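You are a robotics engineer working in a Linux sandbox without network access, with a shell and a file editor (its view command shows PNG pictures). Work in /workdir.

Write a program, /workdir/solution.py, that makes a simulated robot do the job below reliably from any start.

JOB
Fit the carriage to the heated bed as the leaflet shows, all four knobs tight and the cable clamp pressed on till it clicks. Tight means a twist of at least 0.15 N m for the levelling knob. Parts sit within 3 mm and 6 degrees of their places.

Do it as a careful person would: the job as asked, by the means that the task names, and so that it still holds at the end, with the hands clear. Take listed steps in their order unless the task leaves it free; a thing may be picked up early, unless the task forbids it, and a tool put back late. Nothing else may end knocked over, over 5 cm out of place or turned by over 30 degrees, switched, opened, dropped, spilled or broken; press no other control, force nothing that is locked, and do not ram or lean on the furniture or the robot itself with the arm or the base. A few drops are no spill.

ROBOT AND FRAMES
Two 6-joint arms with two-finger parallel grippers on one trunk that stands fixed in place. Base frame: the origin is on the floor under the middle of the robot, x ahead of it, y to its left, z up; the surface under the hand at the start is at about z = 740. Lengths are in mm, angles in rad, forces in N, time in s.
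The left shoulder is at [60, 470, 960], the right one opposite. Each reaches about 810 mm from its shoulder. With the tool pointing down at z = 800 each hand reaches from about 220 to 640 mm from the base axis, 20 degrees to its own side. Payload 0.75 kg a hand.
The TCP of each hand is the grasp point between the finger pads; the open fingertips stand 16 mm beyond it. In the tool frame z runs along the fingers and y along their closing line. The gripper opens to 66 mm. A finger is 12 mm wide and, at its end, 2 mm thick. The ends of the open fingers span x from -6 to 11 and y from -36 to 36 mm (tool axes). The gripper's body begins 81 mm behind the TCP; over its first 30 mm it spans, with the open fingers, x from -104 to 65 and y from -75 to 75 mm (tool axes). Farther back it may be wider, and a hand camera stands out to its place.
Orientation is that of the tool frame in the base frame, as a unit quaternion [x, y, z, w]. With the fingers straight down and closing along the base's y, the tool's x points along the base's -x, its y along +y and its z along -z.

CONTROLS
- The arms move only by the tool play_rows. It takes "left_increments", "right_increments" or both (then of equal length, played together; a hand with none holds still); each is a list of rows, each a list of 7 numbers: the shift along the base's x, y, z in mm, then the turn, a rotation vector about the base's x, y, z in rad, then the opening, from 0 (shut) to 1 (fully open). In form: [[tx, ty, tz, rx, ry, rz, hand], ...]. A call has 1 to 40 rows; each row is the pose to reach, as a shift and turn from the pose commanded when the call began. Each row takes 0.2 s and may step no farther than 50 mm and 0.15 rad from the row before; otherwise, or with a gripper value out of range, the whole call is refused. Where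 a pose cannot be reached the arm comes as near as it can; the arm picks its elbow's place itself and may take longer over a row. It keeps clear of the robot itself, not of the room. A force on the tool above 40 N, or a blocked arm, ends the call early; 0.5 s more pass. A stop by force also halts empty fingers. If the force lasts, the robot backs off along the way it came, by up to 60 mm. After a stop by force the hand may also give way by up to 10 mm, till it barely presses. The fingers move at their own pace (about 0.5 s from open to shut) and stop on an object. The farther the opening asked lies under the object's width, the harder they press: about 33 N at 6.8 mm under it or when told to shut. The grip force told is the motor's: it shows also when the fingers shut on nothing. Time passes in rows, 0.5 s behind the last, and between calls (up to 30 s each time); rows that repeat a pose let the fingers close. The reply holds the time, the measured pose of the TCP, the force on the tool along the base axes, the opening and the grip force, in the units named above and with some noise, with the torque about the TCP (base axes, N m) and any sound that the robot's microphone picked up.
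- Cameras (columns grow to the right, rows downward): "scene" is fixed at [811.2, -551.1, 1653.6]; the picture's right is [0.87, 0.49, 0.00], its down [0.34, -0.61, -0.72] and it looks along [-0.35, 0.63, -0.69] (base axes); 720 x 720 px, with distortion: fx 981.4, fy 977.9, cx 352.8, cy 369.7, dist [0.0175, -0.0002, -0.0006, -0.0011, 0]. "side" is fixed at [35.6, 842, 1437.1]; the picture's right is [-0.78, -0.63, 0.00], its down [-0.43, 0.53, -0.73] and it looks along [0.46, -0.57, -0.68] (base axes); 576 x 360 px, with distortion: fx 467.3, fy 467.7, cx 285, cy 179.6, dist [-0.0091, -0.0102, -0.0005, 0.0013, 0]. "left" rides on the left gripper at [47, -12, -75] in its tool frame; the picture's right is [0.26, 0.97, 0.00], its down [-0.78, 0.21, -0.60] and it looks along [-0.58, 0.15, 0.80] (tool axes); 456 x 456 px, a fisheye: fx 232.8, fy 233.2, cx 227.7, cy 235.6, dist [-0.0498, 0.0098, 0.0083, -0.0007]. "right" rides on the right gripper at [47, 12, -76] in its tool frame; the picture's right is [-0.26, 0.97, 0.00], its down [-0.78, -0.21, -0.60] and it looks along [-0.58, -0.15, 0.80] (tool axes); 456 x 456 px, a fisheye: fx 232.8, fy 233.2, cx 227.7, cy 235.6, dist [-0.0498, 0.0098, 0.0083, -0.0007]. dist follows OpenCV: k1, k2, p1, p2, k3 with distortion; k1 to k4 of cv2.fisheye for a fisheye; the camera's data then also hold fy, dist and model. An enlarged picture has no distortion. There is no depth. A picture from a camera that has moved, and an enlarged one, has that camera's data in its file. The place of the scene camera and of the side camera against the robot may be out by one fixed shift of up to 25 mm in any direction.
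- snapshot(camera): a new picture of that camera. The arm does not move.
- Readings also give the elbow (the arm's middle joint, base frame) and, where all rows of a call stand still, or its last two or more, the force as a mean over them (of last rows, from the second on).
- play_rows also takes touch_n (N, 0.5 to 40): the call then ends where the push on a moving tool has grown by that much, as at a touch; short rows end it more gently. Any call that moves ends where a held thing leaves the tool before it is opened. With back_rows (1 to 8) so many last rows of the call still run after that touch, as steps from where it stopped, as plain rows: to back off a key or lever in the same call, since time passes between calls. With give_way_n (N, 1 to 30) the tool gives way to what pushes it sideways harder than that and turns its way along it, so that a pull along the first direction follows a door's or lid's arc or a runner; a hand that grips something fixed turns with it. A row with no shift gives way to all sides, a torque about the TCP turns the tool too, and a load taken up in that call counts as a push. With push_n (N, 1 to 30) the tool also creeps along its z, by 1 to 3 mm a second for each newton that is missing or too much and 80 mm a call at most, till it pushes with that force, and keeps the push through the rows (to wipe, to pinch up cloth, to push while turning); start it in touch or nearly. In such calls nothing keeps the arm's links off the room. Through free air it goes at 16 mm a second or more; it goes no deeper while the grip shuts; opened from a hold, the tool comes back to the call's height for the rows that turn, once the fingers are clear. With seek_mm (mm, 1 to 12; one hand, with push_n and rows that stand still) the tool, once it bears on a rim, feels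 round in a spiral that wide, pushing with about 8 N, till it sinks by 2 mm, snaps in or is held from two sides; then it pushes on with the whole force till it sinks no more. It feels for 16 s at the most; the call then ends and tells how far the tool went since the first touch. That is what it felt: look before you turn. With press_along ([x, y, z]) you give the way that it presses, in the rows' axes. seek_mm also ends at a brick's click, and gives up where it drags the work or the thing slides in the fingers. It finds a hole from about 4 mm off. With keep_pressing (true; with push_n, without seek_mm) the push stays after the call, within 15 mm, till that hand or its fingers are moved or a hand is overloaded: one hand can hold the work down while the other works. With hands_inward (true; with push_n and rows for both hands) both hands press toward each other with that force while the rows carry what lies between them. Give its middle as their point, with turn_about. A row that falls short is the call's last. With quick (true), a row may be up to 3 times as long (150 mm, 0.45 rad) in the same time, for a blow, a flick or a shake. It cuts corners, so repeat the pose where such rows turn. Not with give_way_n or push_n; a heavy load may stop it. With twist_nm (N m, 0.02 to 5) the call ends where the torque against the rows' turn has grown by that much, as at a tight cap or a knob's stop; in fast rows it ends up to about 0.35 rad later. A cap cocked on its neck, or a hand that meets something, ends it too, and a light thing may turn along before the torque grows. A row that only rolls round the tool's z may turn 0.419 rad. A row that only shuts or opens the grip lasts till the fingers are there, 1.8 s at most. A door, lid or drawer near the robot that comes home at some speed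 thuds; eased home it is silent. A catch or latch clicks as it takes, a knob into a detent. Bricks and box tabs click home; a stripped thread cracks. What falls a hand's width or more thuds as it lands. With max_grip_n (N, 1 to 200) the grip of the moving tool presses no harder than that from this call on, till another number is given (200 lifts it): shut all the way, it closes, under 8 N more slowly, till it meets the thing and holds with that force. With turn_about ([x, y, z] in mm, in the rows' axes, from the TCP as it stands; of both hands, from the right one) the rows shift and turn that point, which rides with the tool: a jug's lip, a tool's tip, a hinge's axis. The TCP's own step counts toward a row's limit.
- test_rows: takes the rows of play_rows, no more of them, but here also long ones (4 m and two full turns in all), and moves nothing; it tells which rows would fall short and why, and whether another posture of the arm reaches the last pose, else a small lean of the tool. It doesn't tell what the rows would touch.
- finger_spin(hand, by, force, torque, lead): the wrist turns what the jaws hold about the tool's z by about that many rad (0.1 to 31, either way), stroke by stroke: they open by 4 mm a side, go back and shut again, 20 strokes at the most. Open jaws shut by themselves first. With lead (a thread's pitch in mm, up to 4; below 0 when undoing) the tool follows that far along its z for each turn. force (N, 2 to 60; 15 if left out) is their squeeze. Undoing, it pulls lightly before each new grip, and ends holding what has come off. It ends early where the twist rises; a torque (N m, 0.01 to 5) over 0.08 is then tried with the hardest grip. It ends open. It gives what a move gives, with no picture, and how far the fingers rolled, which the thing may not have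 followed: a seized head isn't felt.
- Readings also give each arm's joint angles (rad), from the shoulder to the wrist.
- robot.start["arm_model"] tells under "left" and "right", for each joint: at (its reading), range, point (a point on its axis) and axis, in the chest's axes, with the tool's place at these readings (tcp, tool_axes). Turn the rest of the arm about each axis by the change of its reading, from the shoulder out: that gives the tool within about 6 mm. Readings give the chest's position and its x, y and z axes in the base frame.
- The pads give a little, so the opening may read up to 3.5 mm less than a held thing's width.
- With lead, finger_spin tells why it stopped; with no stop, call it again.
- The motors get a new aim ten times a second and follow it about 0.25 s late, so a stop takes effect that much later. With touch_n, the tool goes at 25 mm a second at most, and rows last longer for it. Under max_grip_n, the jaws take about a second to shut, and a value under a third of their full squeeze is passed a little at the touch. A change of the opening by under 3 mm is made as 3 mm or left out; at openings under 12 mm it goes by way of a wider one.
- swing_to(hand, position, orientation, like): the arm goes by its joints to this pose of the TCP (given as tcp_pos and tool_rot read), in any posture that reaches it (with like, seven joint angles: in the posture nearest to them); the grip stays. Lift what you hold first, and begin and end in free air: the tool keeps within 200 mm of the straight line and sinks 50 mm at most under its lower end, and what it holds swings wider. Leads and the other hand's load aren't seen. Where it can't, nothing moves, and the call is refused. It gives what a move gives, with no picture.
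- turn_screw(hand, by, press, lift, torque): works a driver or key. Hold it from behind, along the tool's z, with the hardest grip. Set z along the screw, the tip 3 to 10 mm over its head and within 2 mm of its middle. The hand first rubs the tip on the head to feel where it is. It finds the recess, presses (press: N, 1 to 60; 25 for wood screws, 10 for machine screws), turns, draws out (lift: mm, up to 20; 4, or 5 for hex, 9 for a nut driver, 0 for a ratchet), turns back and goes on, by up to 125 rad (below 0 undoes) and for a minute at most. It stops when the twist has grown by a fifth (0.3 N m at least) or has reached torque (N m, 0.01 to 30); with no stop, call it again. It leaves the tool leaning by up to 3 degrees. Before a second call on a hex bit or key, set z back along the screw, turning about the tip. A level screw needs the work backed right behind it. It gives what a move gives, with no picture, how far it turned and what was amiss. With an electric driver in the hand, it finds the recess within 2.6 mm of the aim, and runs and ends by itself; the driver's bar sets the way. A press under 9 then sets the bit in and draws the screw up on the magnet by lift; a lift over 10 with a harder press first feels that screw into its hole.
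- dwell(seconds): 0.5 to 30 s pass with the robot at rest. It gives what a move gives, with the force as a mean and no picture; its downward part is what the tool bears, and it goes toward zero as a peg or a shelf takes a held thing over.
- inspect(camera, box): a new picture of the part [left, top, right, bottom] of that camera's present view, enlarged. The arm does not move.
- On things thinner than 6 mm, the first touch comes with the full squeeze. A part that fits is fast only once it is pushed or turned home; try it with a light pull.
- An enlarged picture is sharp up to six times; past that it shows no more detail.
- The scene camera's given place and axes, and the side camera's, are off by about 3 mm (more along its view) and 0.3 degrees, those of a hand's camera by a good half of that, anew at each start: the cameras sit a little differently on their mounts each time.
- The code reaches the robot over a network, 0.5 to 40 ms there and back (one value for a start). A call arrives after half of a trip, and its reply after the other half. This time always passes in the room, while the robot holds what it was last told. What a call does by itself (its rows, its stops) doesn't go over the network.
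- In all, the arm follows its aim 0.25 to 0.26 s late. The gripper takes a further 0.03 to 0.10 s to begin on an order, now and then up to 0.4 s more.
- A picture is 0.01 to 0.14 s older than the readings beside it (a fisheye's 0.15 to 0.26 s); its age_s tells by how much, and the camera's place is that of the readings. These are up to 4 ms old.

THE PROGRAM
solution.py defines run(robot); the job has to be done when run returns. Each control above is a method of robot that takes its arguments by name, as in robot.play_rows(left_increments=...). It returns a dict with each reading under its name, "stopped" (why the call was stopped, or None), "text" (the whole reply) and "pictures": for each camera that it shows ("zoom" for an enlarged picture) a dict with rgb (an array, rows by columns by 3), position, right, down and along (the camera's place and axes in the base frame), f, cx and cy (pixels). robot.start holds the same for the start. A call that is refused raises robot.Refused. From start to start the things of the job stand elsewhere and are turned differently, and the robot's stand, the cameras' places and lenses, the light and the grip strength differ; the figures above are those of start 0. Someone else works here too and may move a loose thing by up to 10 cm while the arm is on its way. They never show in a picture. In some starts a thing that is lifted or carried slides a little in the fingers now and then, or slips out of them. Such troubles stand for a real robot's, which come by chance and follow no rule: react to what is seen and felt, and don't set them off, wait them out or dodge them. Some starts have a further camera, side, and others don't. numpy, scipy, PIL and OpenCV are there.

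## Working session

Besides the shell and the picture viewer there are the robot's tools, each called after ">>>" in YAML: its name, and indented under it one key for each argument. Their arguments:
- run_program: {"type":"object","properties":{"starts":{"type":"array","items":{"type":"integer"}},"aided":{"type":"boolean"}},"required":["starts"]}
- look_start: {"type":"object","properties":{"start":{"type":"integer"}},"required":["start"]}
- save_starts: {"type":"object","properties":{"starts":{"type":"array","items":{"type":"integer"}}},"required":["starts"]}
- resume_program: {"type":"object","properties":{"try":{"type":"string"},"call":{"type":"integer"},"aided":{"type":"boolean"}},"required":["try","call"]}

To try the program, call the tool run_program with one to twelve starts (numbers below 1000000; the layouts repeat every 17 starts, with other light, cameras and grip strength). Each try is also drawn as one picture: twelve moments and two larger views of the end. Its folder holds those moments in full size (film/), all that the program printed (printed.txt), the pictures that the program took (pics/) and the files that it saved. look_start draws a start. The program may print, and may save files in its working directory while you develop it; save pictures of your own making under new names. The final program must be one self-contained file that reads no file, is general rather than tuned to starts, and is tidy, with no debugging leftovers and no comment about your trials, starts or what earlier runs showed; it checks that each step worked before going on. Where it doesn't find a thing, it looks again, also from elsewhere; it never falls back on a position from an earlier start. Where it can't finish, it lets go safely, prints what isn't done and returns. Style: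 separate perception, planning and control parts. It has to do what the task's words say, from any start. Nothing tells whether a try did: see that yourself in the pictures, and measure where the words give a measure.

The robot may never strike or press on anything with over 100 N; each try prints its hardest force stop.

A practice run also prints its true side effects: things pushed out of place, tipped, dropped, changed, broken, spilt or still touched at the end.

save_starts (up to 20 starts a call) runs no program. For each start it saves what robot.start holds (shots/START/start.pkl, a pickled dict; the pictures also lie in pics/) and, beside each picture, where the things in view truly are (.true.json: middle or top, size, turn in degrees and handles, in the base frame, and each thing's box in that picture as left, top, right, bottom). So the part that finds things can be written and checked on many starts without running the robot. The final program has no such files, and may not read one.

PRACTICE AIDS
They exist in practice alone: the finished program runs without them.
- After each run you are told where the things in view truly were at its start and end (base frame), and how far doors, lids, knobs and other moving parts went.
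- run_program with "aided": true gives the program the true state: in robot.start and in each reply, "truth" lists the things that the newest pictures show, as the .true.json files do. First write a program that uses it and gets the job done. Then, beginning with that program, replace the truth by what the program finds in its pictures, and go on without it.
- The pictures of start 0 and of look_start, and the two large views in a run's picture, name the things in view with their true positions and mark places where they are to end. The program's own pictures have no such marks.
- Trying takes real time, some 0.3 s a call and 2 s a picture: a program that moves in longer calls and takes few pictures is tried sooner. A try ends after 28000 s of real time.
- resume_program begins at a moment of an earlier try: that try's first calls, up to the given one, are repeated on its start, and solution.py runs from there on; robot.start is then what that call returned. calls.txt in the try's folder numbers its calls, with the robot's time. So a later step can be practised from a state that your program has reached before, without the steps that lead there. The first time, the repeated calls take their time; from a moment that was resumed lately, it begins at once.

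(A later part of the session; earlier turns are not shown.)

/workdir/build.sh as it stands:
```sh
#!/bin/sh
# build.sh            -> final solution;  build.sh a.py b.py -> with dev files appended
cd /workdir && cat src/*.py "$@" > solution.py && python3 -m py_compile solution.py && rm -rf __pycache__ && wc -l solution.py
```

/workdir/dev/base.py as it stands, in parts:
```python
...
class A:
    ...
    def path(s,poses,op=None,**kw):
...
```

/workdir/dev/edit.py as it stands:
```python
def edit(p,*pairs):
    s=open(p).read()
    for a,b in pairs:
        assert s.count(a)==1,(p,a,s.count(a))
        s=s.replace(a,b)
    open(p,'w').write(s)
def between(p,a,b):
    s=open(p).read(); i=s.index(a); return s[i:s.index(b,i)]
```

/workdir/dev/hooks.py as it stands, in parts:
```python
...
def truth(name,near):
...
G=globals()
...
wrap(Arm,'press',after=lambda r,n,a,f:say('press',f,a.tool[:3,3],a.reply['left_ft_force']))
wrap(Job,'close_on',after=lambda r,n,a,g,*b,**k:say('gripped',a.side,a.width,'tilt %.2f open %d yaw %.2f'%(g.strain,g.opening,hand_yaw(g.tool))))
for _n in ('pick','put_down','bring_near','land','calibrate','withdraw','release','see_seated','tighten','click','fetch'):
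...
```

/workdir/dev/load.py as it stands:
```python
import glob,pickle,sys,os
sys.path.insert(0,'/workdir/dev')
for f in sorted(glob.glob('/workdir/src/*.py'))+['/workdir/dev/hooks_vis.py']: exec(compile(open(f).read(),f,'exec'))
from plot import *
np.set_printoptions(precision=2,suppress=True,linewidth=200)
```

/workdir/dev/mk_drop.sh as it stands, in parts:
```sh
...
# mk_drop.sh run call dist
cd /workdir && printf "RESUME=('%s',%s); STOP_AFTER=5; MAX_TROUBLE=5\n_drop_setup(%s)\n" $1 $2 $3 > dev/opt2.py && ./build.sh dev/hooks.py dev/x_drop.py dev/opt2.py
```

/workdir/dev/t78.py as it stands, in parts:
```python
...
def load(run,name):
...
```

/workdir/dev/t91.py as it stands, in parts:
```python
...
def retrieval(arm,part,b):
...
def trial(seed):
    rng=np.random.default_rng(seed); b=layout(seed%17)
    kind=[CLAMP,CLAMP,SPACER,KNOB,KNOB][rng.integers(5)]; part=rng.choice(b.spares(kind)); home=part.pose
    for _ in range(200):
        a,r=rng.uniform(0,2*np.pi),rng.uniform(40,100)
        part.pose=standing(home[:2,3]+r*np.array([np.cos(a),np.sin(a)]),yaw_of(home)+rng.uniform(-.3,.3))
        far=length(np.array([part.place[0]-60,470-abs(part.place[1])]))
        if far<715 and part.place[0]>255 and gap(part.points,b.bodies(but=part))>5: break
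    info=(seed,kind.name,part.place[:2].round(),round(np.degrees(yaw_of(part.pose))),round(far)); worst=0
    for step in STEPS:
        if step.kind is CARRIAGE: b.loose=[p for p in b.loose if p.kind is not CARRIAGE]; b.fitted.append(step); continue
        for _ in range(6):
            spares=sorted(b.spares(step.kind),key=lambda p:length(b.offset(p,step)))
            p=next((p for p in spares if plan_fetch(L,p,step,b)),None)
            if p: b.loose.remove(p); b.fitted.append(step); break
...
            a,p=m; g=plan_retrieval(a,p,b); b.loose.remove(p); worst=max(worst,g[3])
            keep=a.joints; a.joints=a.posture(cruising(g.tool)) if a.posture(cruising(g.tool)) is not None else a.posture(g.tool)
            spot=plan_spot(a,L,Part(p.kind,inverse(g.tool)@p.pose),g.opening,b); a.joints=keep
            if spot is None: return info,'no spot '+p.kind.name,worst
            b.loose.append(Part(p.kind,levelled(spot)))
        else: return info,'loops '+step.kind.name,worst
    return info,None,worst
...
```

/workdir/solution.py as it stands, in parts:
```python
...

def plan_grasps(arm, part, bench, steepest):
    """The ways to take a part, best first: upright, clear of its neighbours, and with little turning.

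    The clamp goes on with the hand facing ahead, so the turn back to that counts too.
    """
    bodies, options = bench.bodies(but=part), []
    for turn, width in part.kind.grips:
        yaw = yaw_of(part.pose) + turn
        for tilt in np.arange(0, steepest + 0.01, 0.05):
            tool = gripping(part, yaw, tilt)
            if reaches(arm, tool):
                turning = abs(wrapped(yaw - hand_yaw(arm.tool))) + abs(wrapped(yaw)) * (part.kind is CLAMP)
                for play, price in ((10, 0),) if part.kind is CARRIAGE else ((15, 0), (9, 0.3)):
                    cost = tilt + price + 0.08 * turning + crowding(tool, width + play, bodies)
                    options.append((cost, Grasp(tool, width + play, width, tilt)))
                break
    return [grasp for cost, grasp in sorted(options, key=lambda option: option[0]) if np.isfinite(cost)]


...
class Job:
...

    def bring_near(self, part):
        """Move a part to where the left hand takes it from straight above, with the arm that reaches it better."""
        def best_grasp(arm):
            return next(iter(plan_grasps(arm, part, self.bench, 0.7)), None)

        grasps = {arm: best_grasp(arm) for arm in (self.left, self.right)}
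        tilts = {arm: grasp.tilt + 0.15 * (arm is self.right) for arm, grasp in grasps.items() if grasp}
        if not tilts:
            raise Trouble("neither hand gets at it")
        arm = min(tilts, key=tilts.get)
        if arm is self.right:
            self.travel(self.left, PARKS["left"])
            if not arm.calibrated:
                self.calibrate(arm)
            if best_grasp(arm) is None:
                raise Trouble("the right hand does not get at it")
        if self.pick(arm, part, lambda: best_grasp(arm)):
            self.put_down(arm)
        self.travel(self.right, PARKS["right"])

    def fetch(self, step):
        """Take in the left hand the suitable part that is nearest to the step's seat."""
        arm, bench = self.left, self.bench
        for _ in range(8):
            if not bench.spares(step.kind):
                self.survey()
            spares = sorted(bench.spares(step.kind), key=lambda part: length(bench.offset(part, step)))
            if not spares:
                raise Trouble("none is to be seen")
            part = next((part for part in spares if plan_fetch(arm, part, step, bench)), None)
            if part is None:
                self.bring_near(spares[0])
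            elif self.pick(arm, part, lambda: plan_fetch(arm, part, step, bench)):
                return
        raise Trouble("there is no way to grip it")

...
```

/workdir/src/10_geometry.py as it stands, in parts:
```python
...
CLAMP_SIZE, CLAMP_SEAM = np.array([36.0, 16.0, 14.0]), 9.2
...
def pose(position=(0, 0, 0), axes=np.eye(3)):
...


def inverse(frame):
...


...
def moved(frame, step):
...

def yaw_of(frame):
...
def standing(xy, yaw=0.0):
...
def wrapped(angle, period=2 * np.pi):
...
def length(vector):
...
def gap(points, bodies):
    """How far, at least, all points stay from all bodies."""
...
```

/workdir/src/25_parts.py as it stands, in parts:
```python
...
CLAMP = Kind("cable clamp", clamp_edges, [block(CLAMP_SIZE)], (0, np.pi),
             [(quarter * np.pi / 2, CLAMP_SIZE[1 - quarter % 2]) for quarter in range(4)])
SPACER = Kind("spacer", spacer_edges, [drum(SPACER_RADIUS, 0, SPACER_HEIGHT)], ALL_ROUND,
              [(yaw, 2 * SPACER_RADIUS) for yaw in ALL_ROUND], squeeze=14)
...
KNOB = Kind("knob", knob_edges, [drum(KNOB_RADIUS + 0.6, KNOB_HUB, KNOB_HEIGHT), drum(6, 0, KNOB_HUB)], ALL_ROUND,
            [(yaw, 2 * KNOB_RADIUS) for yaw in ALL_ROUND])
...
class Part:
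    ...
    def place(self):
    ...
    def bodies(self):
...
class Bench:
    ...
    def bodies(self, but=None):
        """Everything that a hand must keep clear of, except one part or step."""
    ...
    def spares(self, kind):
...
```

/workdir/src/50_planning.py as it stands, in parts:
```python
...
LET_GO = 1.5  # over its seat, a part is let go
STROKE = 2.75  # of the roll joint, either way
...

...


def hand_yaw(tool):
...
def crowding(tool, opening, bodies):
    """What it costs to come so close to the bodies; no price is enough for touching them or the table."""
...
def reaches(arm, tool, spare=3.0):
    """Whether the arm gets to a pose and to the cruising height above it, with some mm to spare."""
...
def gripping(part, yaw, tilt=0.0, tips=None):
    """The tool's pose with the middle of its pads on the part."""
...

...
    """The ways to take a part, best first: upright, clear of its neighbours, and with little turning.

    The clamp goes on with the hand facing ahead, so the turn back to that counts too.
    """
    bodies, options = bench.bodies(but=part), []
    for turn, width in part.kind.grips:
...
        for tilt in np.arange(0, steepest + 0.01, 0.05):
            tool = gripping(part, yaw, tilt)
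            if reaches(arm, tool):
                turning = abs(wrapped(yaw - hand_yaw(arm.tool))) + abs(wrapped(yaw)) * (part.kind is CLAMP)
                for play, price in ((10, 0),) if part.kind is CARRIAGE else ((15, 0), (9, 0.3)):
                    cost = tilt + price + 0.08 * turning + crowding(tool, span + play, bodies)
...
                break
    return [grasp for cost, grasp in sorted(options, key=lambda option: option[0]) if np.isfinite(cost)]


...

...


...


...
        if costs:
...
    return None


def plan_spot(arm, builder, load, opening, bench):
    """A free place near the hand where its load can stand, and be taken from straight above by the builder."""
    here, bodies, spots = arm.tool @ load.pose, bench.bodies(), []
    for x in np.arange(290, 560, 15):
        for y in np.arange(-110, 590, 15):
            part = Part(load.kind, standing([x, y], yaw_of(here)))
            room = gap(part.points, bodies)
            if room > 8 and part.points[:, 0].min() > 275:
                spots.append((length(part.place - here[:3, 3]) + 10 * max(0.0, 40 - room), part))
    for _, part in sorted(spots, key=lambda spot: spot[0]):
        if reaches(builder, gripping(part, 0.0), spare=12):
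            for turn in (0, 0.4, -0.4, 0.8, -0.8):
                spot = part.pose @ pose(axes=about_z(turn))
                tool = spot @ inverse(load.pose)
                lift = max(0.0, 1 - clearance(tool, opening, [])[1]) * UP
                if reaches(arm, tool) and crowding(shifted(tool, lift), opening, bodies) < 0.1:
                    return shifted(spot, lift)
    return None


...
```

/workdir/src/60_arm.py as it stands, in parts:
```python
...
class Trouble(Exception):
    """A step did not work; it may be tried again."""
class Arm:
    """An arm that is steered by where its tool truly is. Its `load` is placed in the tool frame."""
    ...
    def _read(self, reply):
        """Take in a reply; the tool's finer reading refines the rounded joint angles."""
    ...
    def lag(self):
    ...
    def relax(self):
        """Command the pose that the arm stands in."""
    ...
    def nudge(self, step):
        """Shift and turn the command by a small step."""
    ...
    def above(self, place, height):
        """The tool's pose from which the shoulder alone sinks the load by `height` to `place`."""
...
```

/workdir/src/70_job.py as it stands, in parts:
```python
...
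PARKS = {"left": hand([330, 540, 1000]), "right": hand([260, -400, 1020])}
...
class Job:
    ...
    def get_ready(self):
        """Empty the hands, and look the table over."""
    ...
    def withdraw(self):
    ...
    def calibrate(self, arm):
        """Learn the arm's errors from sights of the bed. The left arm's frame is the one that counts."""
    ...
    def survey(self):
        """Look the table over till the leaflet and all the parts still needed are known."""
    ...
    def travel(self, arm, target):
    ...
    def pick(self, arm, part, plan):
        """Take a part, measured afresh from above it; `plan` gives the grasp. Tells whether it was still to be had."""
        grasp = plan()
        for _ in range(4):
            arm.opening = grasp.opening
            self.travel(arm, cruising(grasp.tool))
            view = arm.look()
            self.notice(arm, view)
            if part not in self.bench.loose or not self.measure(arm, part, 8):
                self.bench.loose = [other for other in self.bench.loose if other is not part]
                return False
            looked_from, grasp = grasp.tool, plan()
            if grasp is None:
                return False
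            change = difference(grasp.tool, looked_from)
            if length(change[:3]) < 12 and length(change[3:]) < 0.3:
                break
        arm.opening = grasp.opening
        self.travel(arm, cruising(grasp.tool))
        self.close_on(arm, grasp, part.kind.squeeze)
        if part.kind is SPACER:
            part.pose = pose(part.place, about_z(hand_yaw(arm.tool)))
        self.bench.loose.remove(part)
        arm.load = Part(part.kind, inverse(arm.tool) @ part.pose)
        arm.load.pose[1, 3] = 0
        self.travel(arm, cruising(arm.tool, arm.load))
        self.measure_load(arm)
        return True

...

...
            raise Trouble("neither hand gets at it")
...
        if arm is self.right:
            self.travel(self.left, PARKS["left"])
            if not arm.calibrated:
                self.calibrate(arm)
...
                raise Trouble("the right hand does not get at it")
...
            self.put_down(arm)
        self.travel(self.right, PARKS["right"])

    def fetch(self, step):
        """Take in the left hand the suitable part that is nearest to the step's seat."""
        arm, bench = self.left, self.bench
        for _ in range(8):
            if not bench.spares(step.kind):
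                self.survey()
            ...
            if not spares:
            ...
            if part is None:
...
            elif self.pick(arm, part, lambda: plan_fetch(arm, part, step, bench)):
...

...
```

```bash
cd /workdir && cat src/*.py | md5sum && python3 - <<'E'
import sys
sys.path.insert(0,'dev')
from edit import edit
edit('src/50_planning.py',
 ('''STROKE = 2.75  # of the roll joint, either way

Grasp = namedtuple("Grasp", "tool opening width tilt")
''','''STROKE = 2.75  # of the roll joint, either way
STEEPEST = 0.8  # tilt at which the hand's camera still clears the table
SKEW = 0.35  # off square, the closing jaws still turn the clamp straight

# The strain is how far the hand is from upright and square.
Grasp = namedtuple("Grasp", "tool opening width strain")
'''),
 ('''def plan_grasps(arm, part, bench, steepest):
''','''def plan_grasps(arm, part, bench, steepest, skew=0.0):
'''),
 ('''        yaw = yaw_of(part.pose) + turn
''','''        yaw, span = yaw_of(part.pose) + turn + skew, width + 30 * abs(skew)
'''),
 ('''crowding(tool, width + play, bodies)
                    options.append((cost, Grasp(tool, width + play, width, tilt)))
''','''crowding(tool, span + play, bodies)
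                    options.append((cost, Grasp(tool, span + play, width, tilt + abs(skew))))
'''),
 ('''def plan_spot(''','''def plan_retrieval(arm, part, bench):
    """Any grasp that gets a part off the table, or None. Far out, the clamp may have to be taken askew."""
    grasps = plan_grasps(arm, part, bench, STEEPEST)[:1]
    if not grasps and part.kind is CLAMP:
        grasps = [grasp for skew in (SKEW, -SKEW) for grasp in plan_grasps(arm, part, bench, STEEPEST, skew)
                  if grasp.width == CLAMP_SIZE[1]]
    return min(grasps, key=lambda grasp: grasp.strain, default=None)


def wanted_or_in_the_way(arms, wanted, bench):
    """The wanted parts, and after them the loose parts that keep a hand from one of those."""
    yield from wanted
    cleared = copy.copy(bench)
    cleared.loose = []
    for grasp in filter(None, (plan_retrieval(arm, part, cleared) for part in wanted for arm in arms)):
        yield from (other for other in bench.loose
                    if other not in wanted and np.isinf(crowding(grasp.tool, grasp.opening, other.bodies)))


def plan_move(arms, wanted, bench):
    """The arm and the part that it is to move so that a wanted part can be had, or None. The first arm is preferred."""
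    for part in wanted_or_in_the_way(arms, wanted, bench):
        grasps = {arm: plan_retrieval(arm, part, bench) for arm in arms}
        costs = {arm: grasp.strain + 0.15 * arms.index(arm) for arm, grasp in grasps.items() if grasp}
        if costs:
            return min(costs, key=costs.get), part
    return None


def plan_spot('''))
edit('src/70_job.py',
 ('''    def bring_near(self, part):
        """Move a part to where the left hand takes it from straight above, with the arm that reaches it better."""
        def best_grasp(arm):
            return next(iter(plan_grasps(arm, part, self.bench, 0.7)), None)

        grasps = {arm: best_grasp(arm) for arm in (self.left, self.right)}
        tilts = {arm: grasp.tilt + 0.15 * (arm is self.right) for arm, grasp in grasps.items() if grasp}
        if not tilts:
            raise Trouble("neither hand gets at it")
        arm = min(tilts, key=tilts.get)
        if arm is self.right:
            self.travel(self.left, PARKS["left"])
            if not arm.calibrated:
                self.calibrate(arm)
            if best_grasp(arm) is None:
                raise Trouble("the right hand does not get at it")
        if self.pick(arm, part, lambda: best_grasp(arm)):
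''','''    def bring_near(self, wanted):
        """Move one of these parts, or one in their way, to where the left hand takes it from straight above."""
        move = plan_move((self.left, self.right), wanted, self.bench)
        if move is None:
            self.bench.loose = [part for part in self.bench.loose if part not in wanted]
            raise Trouble("neither hand gets at it")
        arm, part = move
        if arm is self.right:
            self.travel(self.left, PARKS["left"])
            if not arm.calibrated:
                self.calibrate(arm)
            if plan_retrieval(arm, part, self.bench) is None:
                raise Trouble("the right hand does not get at it")
        if self.pick(arm, part, lambda: plan_retrieval(arm, part, self.bench)):
'''),
 ('''self.bring_near(spares[0])''','''self.bring_near(spares)'''))
edit('dev/hooks.py',("(g.tilt,","(g.strain,"))
edit('dev/t91.py',
 ('''            for p in spares[:None if 'plan_retrieval' in globals() else 1]:
                gs={a:retrieval(a,p,b) for a in (L,Rr)}; ts={a:g[3]+.15*(a is Rr) for a,g in gs.items() if g}
                if ts: break
            else: return info,'neither hand: %s %s'%(p.kind.name,p.place[:2].round()),worst
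            a=min(ts,key=ts.get); g=gs[a]; b.loose.remove(p)''',
  '''            m=plan_move((L,Rr),spares,b)
            if m is None: return info,'neither hand: %s %s'%(step.kind.name,spares[0].place[:2].round()),worst
            a,p=m; g=plan_retrieval(a,p,b); b.loose.remove(p)'''),
 ('for _ in range(4):','for _ in range(6):'))
E
grep -n "\.tilt" src/*.py; time timeout 570 python3 dev/t91.py 500
```

```text
ccdeac7135fbce53ae12634adaadfa93  -
[490.03 302.91] 10 [10, 10, 10, 10, 10, 10, 10, 10, 10, 10, 10, 10, 10, 10, 10, 10, 10]
120 cable clamp [598. -23.] -99 699 neither hand: cable clamp [598. -23.]
179 knob [653.  79.] -123 710 neither hand: knob [653.  79.]
183 knob [598.   5.] -51 711 neither hand: knob [598.   5.]
189 cable clamp [597.   6.] -112 709 neither hand: cable clamp [597.   6.]
316 cable clamp [607.  14.] -105 712 neither hand: cable clamp [607.  14.]
440 cable clamp [591.  -5.] -101 706 neither hand: cable clamp [591.  -5.]
450 cable clamp [612. -47.] -75 696 neither hand: cable clamp [612. -47.]
failed 7 of 500 worst strain [225 130  93  40   7   2   3]
real	7m33.810s
user	14m58.643s
sys	0m0.330s
```

```bash
cd /workdir && cat > dev/x_far.py <<'E'

MAX_TROUBLE=8; MAX_CLOCK=1500
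_plan_grasps,_plan_spot,_plan_retrieval=plan_grasps,plan_spot,plan_retrieval
def steep(arm,part,bench):
    best=[]
    for turn,width in part.kind.grips:
        if part.kind is CLAMP and width>20: continue
        tool=gripping(part,yaw_of(part.pose)+turn,STEEPEST)
        out=part.place[:2]-arm.chain.shoulder[:2]; off=abs(wrapped(hand_yaw(tool)-np.arctan2(out[1],out[0])))
        c=crowding(tool,width+15,bench.bodies(but=part))
        if off<1.2 and c<0.3 and reaches(arm,tool): best.append((off+c,Grasp(tool,width+15,width,STEEPEST)))
    return min(best,key=lambda b:b[0])[1] if best else None
def far_spot(arm,builder,load,opening,bench):
    here=arm.tool@load.pose; opts=[]
    for x in range(640,520,-6):
        for y in (0,10,-10,20,-20,30,-30,45,-45,60,-60):
            out=np.array([x,y])-arm.chain.shoulder[:2]; turn=wrapped(np.arctan2(out[1],out[0])-hand_yaw(arm.tool))
            spot=standing([x,y],yaw_of(here)+turn); tool=spot@inverse(load.pose); far=length(np.array([x-60,470-abs(y)]))
            if far<(690 if load.kind is CLAMP else 702) and gap(Part(load.kind,spot).points,bench.bodies())>25 and reaches(arm,tool,6) and crowding(tool,opening,bench.bodies())<0.1: opts.append((-far,x,y,spot))
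    return min(opts,key=lambda o:o[:3])[3] if opts else _plan_spot(arm,builder,load,opening,bench)
def only_askew(arm,part,bench,steepest,skew=0.0):
    return _plan_grasps(arm,part,bench,steepest,skew) if skew or part.kind is not CLAMP else []
def far_test(job):
    job.get_ready(); b=job.bench
    for kind in (CLAMP,KNOB,SPACER):
        G['plan_retrieval'],G['plan_spot']=steep,far_spot
        try: job.bring_near(sorted(b.spares(kind),key=lambda p:-p.place[0]))
        except Trouble as t: print('carry out',kind.name,t); job.withdraw()
        G['plan_retrieval'],G['plan_spot'],G['plan_grasps']=_plan_retrieval,_plan_spot,only_askew
        job.survey(); part=max(b.spares(kind),key=lambda p:length(np.array([p.place[0]-60,470-abs(p.place[1])])))
        print(kind.name,'far at',part.place.round(),truth(kind.name,part.place))
        try: job.bring_near([part])
        except Trouble as t: print('fetch back',kind.name,t); job.withdraw()
        G['plan_grasps']=_plan_grasps
        job.survey()
        print([l for l in TRACE_ if 'gripped' in l][-1], truth(kind.name,part.place))
Job.run=far_test
E
./build.sh dev/hooks.py dev/x_far.py
```

```text
1979 solution.py
```

>>> run_program:
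  starts: [16,10,3]
  aided: true

```text
start 16: the program ran to its end; ended at 475 s after 297 calls; force stops 0; side effects: none; picture: runs/053_start16/film.png
truly, at the start (base frame, mm): heated bed middle [472.0, 296.0, 758.0], turned -98.0 degrees; bed carriage middle [481.0, 538.0, 752.0], turned -83.0 degrees; silicone spacer middle [314.0, 170.0, 749.0], turned -112.0 degrees; silicone spacer middle [354.0, 66.0, 749.0], turned -120.0 degrees; silicone spacer middle [440.0, -43.0, 749.0], turned -109.0 degrees; silicone spacer middle [300.0, -11.0, 749.0], turned -120.0 degrees; cable clamp middle [478.0, 55.0, 747.0], turned -87.0 degrees; levelling knob middle [421.0, 110.0, 747.0], turned -86.0 degrees; levelling knob middle [410.0, 23.0, 747.0], turned -109.0 degrees; levelling knob middle [541.0, 113.0, 747.0], turned -98.0 degrees; levelling knob middle [604.0, 112.0, 747.0], turned -102.0 degrees; terminal block middle [370.0, -280.0, 750.0], turned -90.0 degrees; plug-in relay middle [370.0, -335.0, 751.0], turned -90.0 degrees; plug-in relay middle [370.0, -390.0, 751.0], turned -90.0 degrees; main board middle [490.0, -370.0, 752.0], turned -90.0 degrees
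truly, at the end (base frame, mm): heated bed middle [472.0, 296.0, 758.0], turned -98.0 degrees; bed carriage middle [481.0, 538.0, 752.0], turned -83.0 degrees; silicone spacer middle [314.0, 170.0, 749.0], turned -112.0 degrees; silicone spacer middle [354.0, 66.0, 749.0], turned -120.0 degrees; silicone spacer middle [473.0, 79.0, 749.0], turned -106.0 degrees; silicone spacer middle [300.0, -11.0, 749.0], turned -120.0 degrees; cable clamp middle [569.0, -28.0, 747.0], turned -39.0 degrees; levelling knob middle [421.0, 110.0, 747.0], turned -86.0 degrees; levelling knob middle [410.0, 23.0, 747.0], turned -109.0 degrees; levelling knob middle [541.0, 113.0, 747.0], turned -98.0 degrees; levelling knob middle [474.0, 155.0, 747.0], turned -113.0 degrees; plug-in relay middle [370.0, -390.0, 751.0], turned -90.0 degrees; plug-in relay middle [370.0, -335.0, 751.0], turned -90.0 degrees; terminal block middle [370.0, -280.0, 750.0], turned -90.0 degrees; main board middle [490.0, -370.0, 752.0], turned -90.0 degrees; controller casing middle [490.0, -530.0, 769.0], turned -90.0 degrees
cable clamp far at [585. -24. 743.] T(569,-28,747 y-39 t0)
fetch back cable clamp neither hand gets at it
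[74 135]  gripped left 15.7 tilt 0.80 open 31 yaw -1.51 T(569,-28,747 y-39 t0)
knob far at [601.  59. 740.] T(588,55,747 y-113 t0)
[169 287]  gripped left 35.3 tilt 0.55 open 52 yaw -0.65 T(541,113,747 y-98 t0)
spacer far at [600.  57. 740.] T(587,53,749 y-104 t0)
[265 422]  gripped left 13.7 tilt 0.55 open 31 yaw -0.67 T(473,79,749 y-106 t0)
Not done: cable clamp not fitted, spacer not fitted, spacer not fitted, spacer not fitted, spacer not fitted, carriage not fitted, knob not fitted, knob not fitted, knob not fitted, knob not fitted
calls 297 real 396 s

start 10: the program ran to its end; ended at 615 s after 358 calls; force stops 0; side effects: none; picture: runs/053_start10/film.png
truly, at the start (base frame, mm): heated bed middle [413.0, 277.0, 758.0], turned -88.0 degrees; bed carriage middle [376.0, 536.0, 752.0], turned -95.0 degrees; silicone spacer middle [339.0, 129.0, 749.0], turned -60.0 degrees; silicone spacer middle [309.0, 39.0, 749.0], turned -115.0 degrees; silicone spacer middle [395.0, 2.0, 749.0], turned -74.0 degrees; silicone spacer middle [369.0, 91.0, 749.0], turned -108.0 degrees; cable clamp middle [515.0, -19.0, 747.0], turned -106.0 degrees; levelling knob middle [432.0, 105.0, 747.0], turned -93.0 degrees; levelling knob middle [452.0, 36.0, 747.0], turned -81.0 degrees; levelling knob middle [590.0, 237.0, 747.0], turned -71.0 degrees; levelling knob middle [604.0, 72.0, 747.0], turned -54.0 degrees; terminal block middle [370.0, -280.0, 750.0], turned -90.0 degrees; plug-in relay middle [370.0, -335.0, 751.0], turned -90.0 degrees; plug-in relay middle [370.0, -390.0, 751.0], turned -90.0 degrees
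truly, at the end (base frame, mm): heated bed middle [413.0, 277.0, 758.0], turned -88.0 degrees; bed carriage middle [376.0, 536.0, 752.0], turned -95.0 degrees; silicone spacer middle [339.0, 129.0, 749.0], turned -60.0 degrees; silicone spacer middle [309.0, 39.0, 749.0], turned -115.0 degrees; silicone spacer middle [389.0, 1.0, 749.0], turned -77.0 degrees; silicone spacer middle [369.0, 91.0, 749.0], turned -108.0 degrees; cable clamp middle [328.0, -30.0, 747.0], turned -140.0 degrees; levelling knob middle [432.0, 105.0, 747.0], turned -93.0 degrees; levelling knob middle [452.0, 36.0, 747.0], turned -81.0 degrees; levelling knob middle [590.0, 237.0, 747.0], turned -71.0 degrees; levelling knob middle [518.0, 118.0, 747.0], turned -33.0 degrees; plug-in relay middle [370.0, -390.0, 751.0], turned -90.0 degrees; plug-in relay middle [370.0, -335.0, 751.0], turned -90.0 degrees; terminal block middle [370.0, -280.0, 750.0], turned -90.0 degrees; main board middle [490.0, -370.0, 752.0], turned -90.0 degrees; controller casing middle [490.0, -530.0, 769.0], turned -90.0 degrees
cable clamp far at [574.  -7. 740.] T(565,-26,747 y-159 t0)
[156 291]  gripped right 15.5 tilt 0.85 open 41 yaw 0.73 T(328,-30,747 y-140 t0)
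knob far at [596.  19. 740.] T(590,7,747 y-56 t0)
[229 414]  gripped left 35.3 tilt 0.70 open 52 yaw -0.71 T(518,118,747 y-33 t0)
spacer far at [397.   8. 740.] T(392,1,749 y-72 t0)
[328 565]  gripped left 13.4 tilt 0.00 open 31 yaw -0.15 T(389,1,749 y-77 t0)
Not done: cable clamp not fitted, spacer not fitted, spacer not fitted, spacer not fitted, spacer not fitted, carriage not fitted, knob not fitted, knob not fitted, knob not fitted, knob not fitted
calls 358 real 486 s

start 3: the program ran to its end; ended at 556 s after 334 calls; force stops 0; side effects: none; picture: runs/053_start3/film.png
truly, at the start (base frame, mm): heated bed middle [470.0, 287.0, 758.0], turned -89.0 degrees; bed carriage middle [452.0, 516.0, 752.0], turned -127.0 degrees; silicone spacer middle [467.0, 120.0, 749.0], turned -54.0 degrees; silicone spacer middle [387.0, 44.0, 749.0], turned -123.0 degrees; silicone spacer middle [367.0, -11.0, 749.0], turned -107.0 degrees; silicone spacer middle [371.0, -87.0, 749.0], turned -106.0 degrees; cable clamp middle [459.0, -89.0, 747.0], turned -71.0 degrees; levelling knob middle [411.0, 119.0, 747.0], turned -103.0 degrees; levelling knob middle [446.0, 32.0, 747.0], turned -94.0 degrees; levelling knob middle [533.0, 123.0, 747.0], turned -61.0 degrees; levelling knob middle [576.0, 36.0, 747.0], turned -70.0 degrees; leaflet middle [736.0, 351.0, 873.0], turned -98.0 degrees; terminal block middle [370.0, -280.0, 750.0], turned -90.0 degrees; plug-in relay middle [370.0, -335.0, 751.0], turned -90.0 degrees
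truly, at the end (base frame, mm): heated bed middle [470.0, 287.0, 758.0], turned -89.0 degrees; bed carriage middle [452.0, 516.0, 752.0], turned -127.0 degrees; silicone spacer middle [467.0, 120.0, 749.0], turned -54.0 degrees; silicone spacer middle [375.0, 47.0, 749.0], turned -154.0 degrees; silicone spacer middle [367.0, -11.0, 749.0], turned -107.0 degrees; silicone spacer middle [371.0, -87.0, 749.0], turned -106.0 degrees; cable clamp middle [298.0, -40.0, 747.0], turned -3.0 degrees; levelling knob middle [411.0, 119.0, 747.0], turned -103.0 degrees; levelling knob middle [446.0, 32.0, 747.0], turned -94.0 degrees; levelling knob middle [533.0, 123.0, 747.0], turned -61.0 degrees; levelling knob middle [330.0, 94.0, 747.0], turned -64.0 degrees; plug-in relay middle [370.0, -390.0, 751.0], turned -90.0 degrees; plug-in relay middle [370.0, -335.0, 751.0], turned -90.0 degrees; terminal block middle [370.0, -280.0, 750.0], turned -90.0 degrees; main board middle [490.0, -370.0, 752.0], turned -90.0 degrees; controller casing middle [490.0, -530.0, 769.0], turned -90.0 degrees
cable clamp far at [320. -37. 740.] T(310,-46,747 y-20 t0)
[108 207]  gripped left 15.8 tilt 0.35 open 41 yaw 0.01 T(298,-40,747 y-3 t0)
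knob far at [576.  18. 740.] T(572,7,747 y-87 t0)
[205 342]  gripped left 35.2 tilt 0.60 open 52 yaw -0.73 T(533,123,747 y-61 t0)
spacer far at [566.  27. 740.] T(562,17,749 y-154 t0)
[303 499]  gripped left 13.5 tilt 0.50 open 31 yaw -0.69 T(467,120,749 y-54 t0)
Not done: cable clamp not fitted, spacer not fitted, spacer not fitted, spacer not fitted, spacer not fitted, carriage not fitted, knob not fitted, knob not fitted, knob not fitted, knob not fitted
calls 334 real 464 s
```

```bash
cd /workdir && for r in 053_start10 053_start16; do echo == $r; grep -E "pick|gripped|held|settle|lower|put_down|TROUBLE|!" runs/$r/trace.txt | cut -c1-150 | head -40; done; python3 - <<'E'
import re,glob,os
print(' '.join(sorted((os.path.basename(f) for f in glob.glob('/workdir/runs/053_start10/pics/*.png')),key=lambda s:int(s.split('_')[0]))[45:85]))
E
```

```text
== 053_start10
[101 184] pick right [522.91 -8.19 742.47]
[114 211]   settle 6 [-0.53 -0.34 0.87]
[115 212]  gripped right 15.6 tilt 0.80 open 31 yaw 1.31
[118 216]  held 0.62/80 [ 0.13 0.83 0.3 0.21 -0.22 0.21]
[118 216] put_down right
[120 226]  lower 0 end
[134 261] pick right [574.28 -7.31 740. ]
[155 290]   settle 10 [ 0.56 -0. -0.85]
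[156 291]  gripped right 15.5 tilt 0.85 open 41 yaw 0.73
[159 294]  held 0.41/64 [ 2.81 2.92 0.52 -0.23 -0.62 21.63]
[159 294] put_down right
[168 310]  lower 7 end [ 1.52 2.19 0.96 0.6 -0.33 -0.33 1.03]
[181 338] pick left [608.91 83.93 743.04]
[195 359]   settle 8 [-0.38 -0.77 0.8 ]
[196 360]  gripped left 35.2 tilt 0.80 open 52 yaw -0.66
[199 363]  held 0.83/188 [ 0.75 -0.41 0.97 -0.66 0.14 -0.21]
[199 363] put_down left
[201 369]  lower 0 end
[214 393] pick left [596.28 18.65 740. ]
[228 412]   settle 8 [ 0.64 -0.1 -0.97]
[229 414]  gripped left 35.3 tilt 0.70 open 52 yaw -0.71
[232 416]  held 0.85/191 [ 0.14 0.14 0.07 -0.18 0.07 -0.02]
[232 416] put_down left
[253 445]  lower 19 end [-3.77 2.53 -3.13 1.27 1.44 0.05 6.89]
[266 475] pick left [401.29 9.48 740.59]
[282 496]   settle 10 [ 0.44 -0.05 -1.23]
[283 499]  gripped left 14.0 tilt 0.80 open 31 yaw 0.09
[286 501]  held 0.79/88 [-0.43 0.11 -0.18 -0.25 -0.04 0. ]
[286 501] put_down left
[301 517]  lower 13 end [-1.82 2.06 -1.01 0.1 0.2 0.15 6.14]
[314 547] pick left [396.82 7.94 740. ]
[327 563]   settle 7 [-0.45 -0.08 -1.16]
[328 565]  gripped left 13.4 tilt 0.00 open 31 yaw -0.15
[331 568]  held 0.70/77 [0.2 0.15 0.26 0.11 0.25 0. ]
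[331 568] put_down left
[345 582]  lower 12 end [ 0.29 0.47 -2.2 -0.13 0.1 0.11 6.11]
== 053_start16
[56 108] pick left [491.5 57.77 742.01]
[73 133]   settle 6 [-0.69 0.14 0.87]
[74 135]  gripped left 15.7 tilt 0.80 open 31 yaw -1.51
[77 138]  held 0.63/81 [-0.42 0.77 0.56 0.43 0.15 0.43]
[77 138] put_down left
[80 150]  lower 0 end
[94 174] TROUBLE in bring_near neither hand gets at it
[105 196] pick left [615.59 116.33 744.34]
[119 218]   settle 6 [-0.19 -0.16 -0.23]
[120 219]  gripped left 35.3 tilt 0.80 open 52 yaw -0.46
[123 222]  held 0.81/184 [ 0.3 0.06 0.57 -0.07 -0.12 0.17]
[123 222] put_down left
[144 246]  lower 19 end [-2.99 1.29 -4.66 0.96 1.22 -0.14 6.02]
[157 270] pick left [600.99 58.71 740. ]
[168 286]   settle 6 [-0.19 0.13 0.56]
[169 287]  gripped left 35.3 tilt 0.55 open 52 yaw -0.65
[172 290]  held 0.80/180 [ 0.28 -0.05 -0.03 -0.41 -0.17 -0.32]
[172 290] put_down left
[187 307]  lower 13 end [-0.79 1.54 -2.82 0.51 0.5 -0.32 7.09]
[200 330] pick left [454. -40.64 741.83]
[212 346]   settle 5 [-0.25 -0.31 0.87]
[213 348]  gripped left 13.7 tilt 0.80 open 31 yaw -0.85
[216 353]  held 0.80/89 [-0.28 0.51 0.46 -0.49 -0.52 -0. ]
[216 353] put_down left
[239 378]  lower 21 end [-2.13 2.62 -4.3 1.17 1.71 0.3 6.28]
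[252 403] pick left [600.13 57.38 740. ]
[264 420]   settle 6 [ 0.01 -0.13 0.75]
[265 422]  gripped left 13.7 tilt 0.55 open 31 yaw -0.67
[268 424]  held 0.71/79 [ 0.2 -0.03 0.08 -0.36 -0.44 0. ]
[268 424] put_down left
[282 441]  lower 12 end [-0.82 2.85 -3.26 0.23 0.38 0.25 6.26]
112_right.png 113_zoom.png 116_right.png 117_zoom.png 121_right.png 122_zoom.png 127_right.png 128_zoom.png 142_zoom.png 153_left.png 156_left.png 160_left.png 166_right.png 167_zoom.png 168_zoom.png 171_right.png 172_zoom.png 188_zoom.png 206_left.png 209_left.png 212_left.png 216_left.png 217_zoom.png 232_zoom.png 241_left.png 245_left.png 248_left.png 251_left.png 252_zoom.png 267_zoom.png 297_left.png 300_left.png 303_left.png 307_left.png 308_zoom.png 309_zoom.png 324_zoom.png 348_left.png 351_left.png 354_left.png
```

View /workdir/runs/053_start10/film.png

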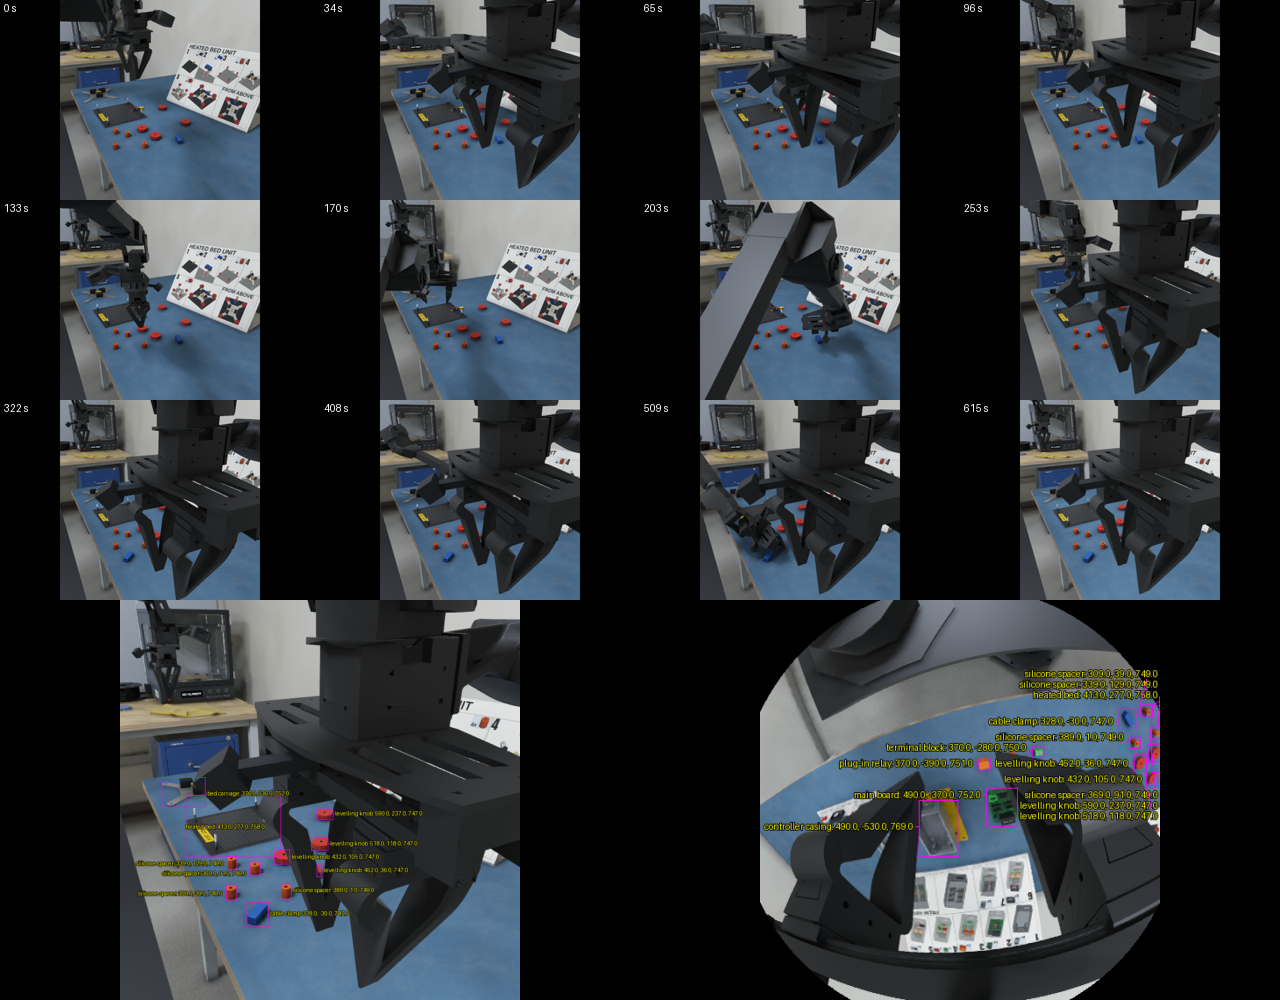

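```bash
cd /workdir && grep -h -A3 "put_down" runs/0[34]*/trace.txt 2>/dev/null | grep lower | awk '{print $4}' | sort -n | uniq -c | tr '\n' ';'; echo; cat > dev/t92.py <<'E'
import sys; sys.path.insert(0,'/workdir/dev')
from load import *
def unpack(r): r=dict(r); r['pictures']={c:dict(p,rgb=cv2.imdecode(np.frombuffer(p['rgb'],np.uint8),1)) for c,p in r.get('pictures',{}).items()}; return r
for run,a,b,side in (('053_start10',118,124,'right'),('053_start10',199,205,'left'),('053_start16',77,84,'left'),('053_start16',123,128,'left')):
    log=pickle.load(open(f'/workdir/runs/{run}/log.pkl','rb'))[0]
    class R: start=unpack(pickle.load(open(f'/workdir/runs/{run}/start.pkl','rb')))
    arm=Arm(R,side); print(run)
    for n,name,k,r in log[1:]:
        if name=='swing_to' and k['hand']==side: arm.aim=pose(k['position'],Rotation.from_quat(k['orientation']).as_matrix())
        if name=='play_rows' and side+'_increments' in k: arm.aim=moved(arm.aim,np.array(k[side+'_increments'][-1][:6]))
        if 'left_tcp_pos' in r: arm._read(r)
        if a<=n<=b: print(' ',n,name,r.get(side+'_tcp_pos'),'w',r.get(side+'_grip_width'),'F',r.get(side+'_ft_force'),'bear %.1f'%arm.bearing_down,'q',arm.joints,'lag',arm.lag[:3]*1e3,r.get('stopped') or '')
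E
python3 dev/t92.py
```

```text
      1 6;      3 7;      4 8;      8 9;      8 10;      3 11;      6 12;     12 13;      4 14;      3 15;      1 16;      1 18;      1 27;
053_start10
  118 inspect None w None F None bear -7.8 q [ 0.62  0.82  1.29  1.03  0.62 -1.43] lag [  8.81 -32.6   -1.28] 
  119 play_rows [569.7, -31.5, 833.6] w 15.6 F [2.0, -0.6, 4.9] bear 8.7 q [ 0.7   0.85  1.2   0.12  0.3  -0.1 ] lag [  9.71  18.79 -14.08] 
  120 play_rows [568.4, -31.6, 781.4] w 15.6 F [-3.2, -2.1, 5.5] bear 10.1 q [ 0.7   0.95  1.21  0.19  0.19 -0.16] lag [ 10.49  23.36 -36.64] 
  121 swing_to [568.5, -32.0, 781.1] w 15.6 F [3.1, 0.8, -4.2] bear -7.4 q [ 0.7   0.95  1.21  0.17  0.19 -0.15] lag [ -0.06 -33.72  -7.21] 
  122 play_rows [567.5, -31.3, 781.3] w 30.6 F [2.8, 2.6, -0.2] bear -7.2 q [ 0.7   0.95  1.21  0.2   0.19 -0.18] lag [  0.01 -33.07  -7.4 ] 
  123 play_rows [568.3, -30.2, 810.4] w 30.6 F [15.7, 11.1, -9.1] bear -13.1 q [ 0.7   0.89  1.22  0.17  0.24 -0.14] lag [ -0.11 -52.26   2.08] 
  124 play_rows [246.0, -404.4, 1021.9] w 30.6 F [8.1, 2.7, 1.7] bear -21.7 q [ 0.31 -0.52  2.19  0.03  1.5   0.32] lag [ -2.32 -17.59   0.21] 
053_start10
  199 inspect None w None F None bear -9.0 q [ 0.6   0.84  1.27  0.35  0.21 -0.34] lag [  8.81 -38.69 -11.13] 
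  200 play_rows [590.9, 20.6, 826.8] w 35.2 F [-17.6, 14.5, 2.9] bear 7.1 q [ 0.69  0.94  1.06  0.1   0.32 -0.06] lag [  6.65  13.58 -42.89] 
  201 play_rows [591.5, 19.5, 779.5] w 35.2 F [-15.0, 12.8, 6.4] bear 7.8 q [ 0.69  1.04  1.04  0.13  0.25 -0.08] lag [  8.45  15.97 -38.93] 
  202 swing_to [591.4, 19.5, 779.3] w 35.2 F [6.2, -4.4, -3.3] bear -7.3 q [ 0.69  1.04  1.04  0.12  0.25 -0.08] lag [ -0.11 -34.94  -6.58] 
  203 play_rows [591.4, 19.5, 779.5] w 52.2 F [6.3, -4.9, -4.0] bear -7.2 q [ 0.69  1.04  1.04  0.12  0.25 -0.08] lag [ -0.11 -34.64  -6.62] 
  204 play_rows [591.9, 18.4, 814.7] w 52.2 F [15.6, -11.6, -8.0] bear -13.5 q [ 0.69  0.97  1.05  0.11  0.31 -0.07] lag [  0.15 -55.98   6.2 ] 
  205 play_rows [591.9, 18.6, 814.9] w 52.2 F [14.5, -11.1, -7.1] bear -13.3 q [ 0.69  0.97  1.05  0.11  0.31 -0.07] lag [  0.36 -55.52   5.91] 
053_start16
  77 inspect None w None F None bear -14.1 q [ 0.56  0.77  1.41  1.08  0.79 -1.69] lag [  6.77 -47.61  11.07] 
  78 play_rows [564.7, -2.5, 817.9] w 15.7 F [-13.6, 14.4, 3.8] bear 3.7 q [ 0.74  0.95  1.04  0.07  0.38 -0.05] lag [  7.66   2.12 -12.04] 
  79 play_rows [565.9, -4.7, 820.2] w 15.7 F [3.3, -3.6, 3.8] bear 4.2 q [ 0.74  0.95  1.04  0.09  0.36 -0.06] lag [  7.89   3.96 -15.41] 
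  80 play_rows [562.2, -3.8, 768.5] w 15.7 F [-14.2, 14.3, 6.5] bear 6.4 q [ 0.75  1.05  1.04  0.07  0.28 -0.05] lag [  4.89  11.32 -30.38] 
  81 swing_to [562.2, -3.1, 768.0] w 15.7 F [1.8, -0.1, -1.2] bear -7.3 q [ 0.75  1.05  1.04  0.06  0.29 -0.04] lag [  0.07 -34.5   -6.5 ] 
  82 play_rows [562.4, -3.1, 768.3] w 30.6 F [2.9, -1.0, -2.7] bear -7.2 q [ 0.75  1.05  1.04  0.06  0.29 -0.03] lag [ -0.13 -34.23  -6.25] 
  83 play_rows [561.2, -2.3, 802.6] w 30.6 F [16.2, -16.0, -9.6] bear -12.0 q [ 0.75  0.97  1.06  0.06  0.34 -0.03] lag [  0.12 -50.09 -11.71] 
  84 play_rows [561.1, -2.2, 802.8] w 30.6 F [14.8, -15.2, -8.8] bear -11.7 q [ 0.75  0.97  1.06  0.06  0.34 -0.03] lag [  0.28 -49.2  -12.49] 
053_start16
  123 inspect None w None F None bear -14.4 q [ 0.6   0.82  1.33 -0.41  0.28  0.53] lag [ -2.17 -53.96   3.36] 
  124 play_rows [584.1, 67.3, 809.0] w 35.3 F [-12.4, 10.0, 4.9] bear 1.0 q [0.65 0.87 1.23 0.02 0.31 0.01] lag [ -0.35  -6.02 -20.51] 
  125 play_rows [585.7, 66.0, 761.1] w 35.3 F [-14.7, 9.5, 6.6] bear 0.2 q [ 0.65  0.97  1.2   0.04  0.23 -0.01] lag [-4.18 -8.7  -7.97] 
  126 play_rows [586.8, 66.1, 761.7] w 35.3 F [-10.3, 7.3, 6.2] bear 0.8 q [ 0.65  0.97  1.2   0.04  0.22 -0.01] lag [-3.35 -6.89 -6.89] 
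  127 play_rows [587.5, 66.0, 762.5] w 35.3 F [-1.9, 0.4, 4.8] bear 1.3 q [ 0.65  0.97  1.2   0.04  0.22 -0.02] lag [-3.14 -5.35 -5.62] 
  128 play_rows [587.5, 66.1, 762.2] w 35.3 F [3.4, -3.4, 4.1] bear 1.5 q [ 0.65  0.97  1.2   0.05  0.21 -0.02] lag [-3.06 -4.62 -4.27] 
```

```bash
cd /workdir && grep -n "^20[0-3] \|^19[6-9] " runs/053_start10/calls.txt | tr '\n' ';'; cat > dev/x_probe.py <<'E'

import pickle
np.set_printoptions(precision=2,suppress=True,linewidth=200)
def unpack(r): r=dict(r); r['pictures']={c:dict(p,rgb=cv2.imdecode(np.frombuffer(p['rgb'],np.uint8),1)) for c,p in r.get('pictures',{}).items()}; return r
def run(robot):
    name,upto,side='053_start10',201,'left'
    log=pickle.load(open(f'/workdir/runs/{name}/log.pkl','rb'))[0]
    class R: start=unpack(pickle.load(open(f'/workdir/runs/{name}/start.pkl','rb')))
    arm=Arm(R,side); arm.robot=robot; arm.opening=0
    for n,call,k,r in log[1:upto+1]:
        if call=='swing_to' and k['hand']==side: arm.aim=pose(k['position'],Rotation.from_quat(k['orientation']).as_matrix())
        if call=='play_rows' and side+'_increments' in k: arm.aim=moved(arm.aim,np.array(k[side+'_increments'][-1][:6]))
    print(log[upto][3]['text'][:600])
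    arm._read(robot.dwell(seconds=0.5))
    def show(tag): print(tag,arm.reply[side+'_tcp_pos'],'aim',arm.aim[:3,3],'bear %.1f'%arm.bearing_down,'lag',arm.lag*1e3,'q',arm.joints)
    show('start')
    for _ in range(3): arm.nudge([0,0,-1.2]); show('nudge')
    arm.relax(); show('relax')
    for i in range(24):
        arm.nudge([0,0,-1.2])
        if i%2: show('nudge')
E
./build.sh dev/x_probe.py
```

```text
196:196 360.2 s play_rows;197:197 362.1 s play_rows;198:198 363.1 s dwell;199:199 363.2 s inspect;200:200 367.1 s play_rows;201:201 368.8 s play_rows;202:202 369.6 s swing_to;203:203 370.9 s play_rows;1848 solution.py
```

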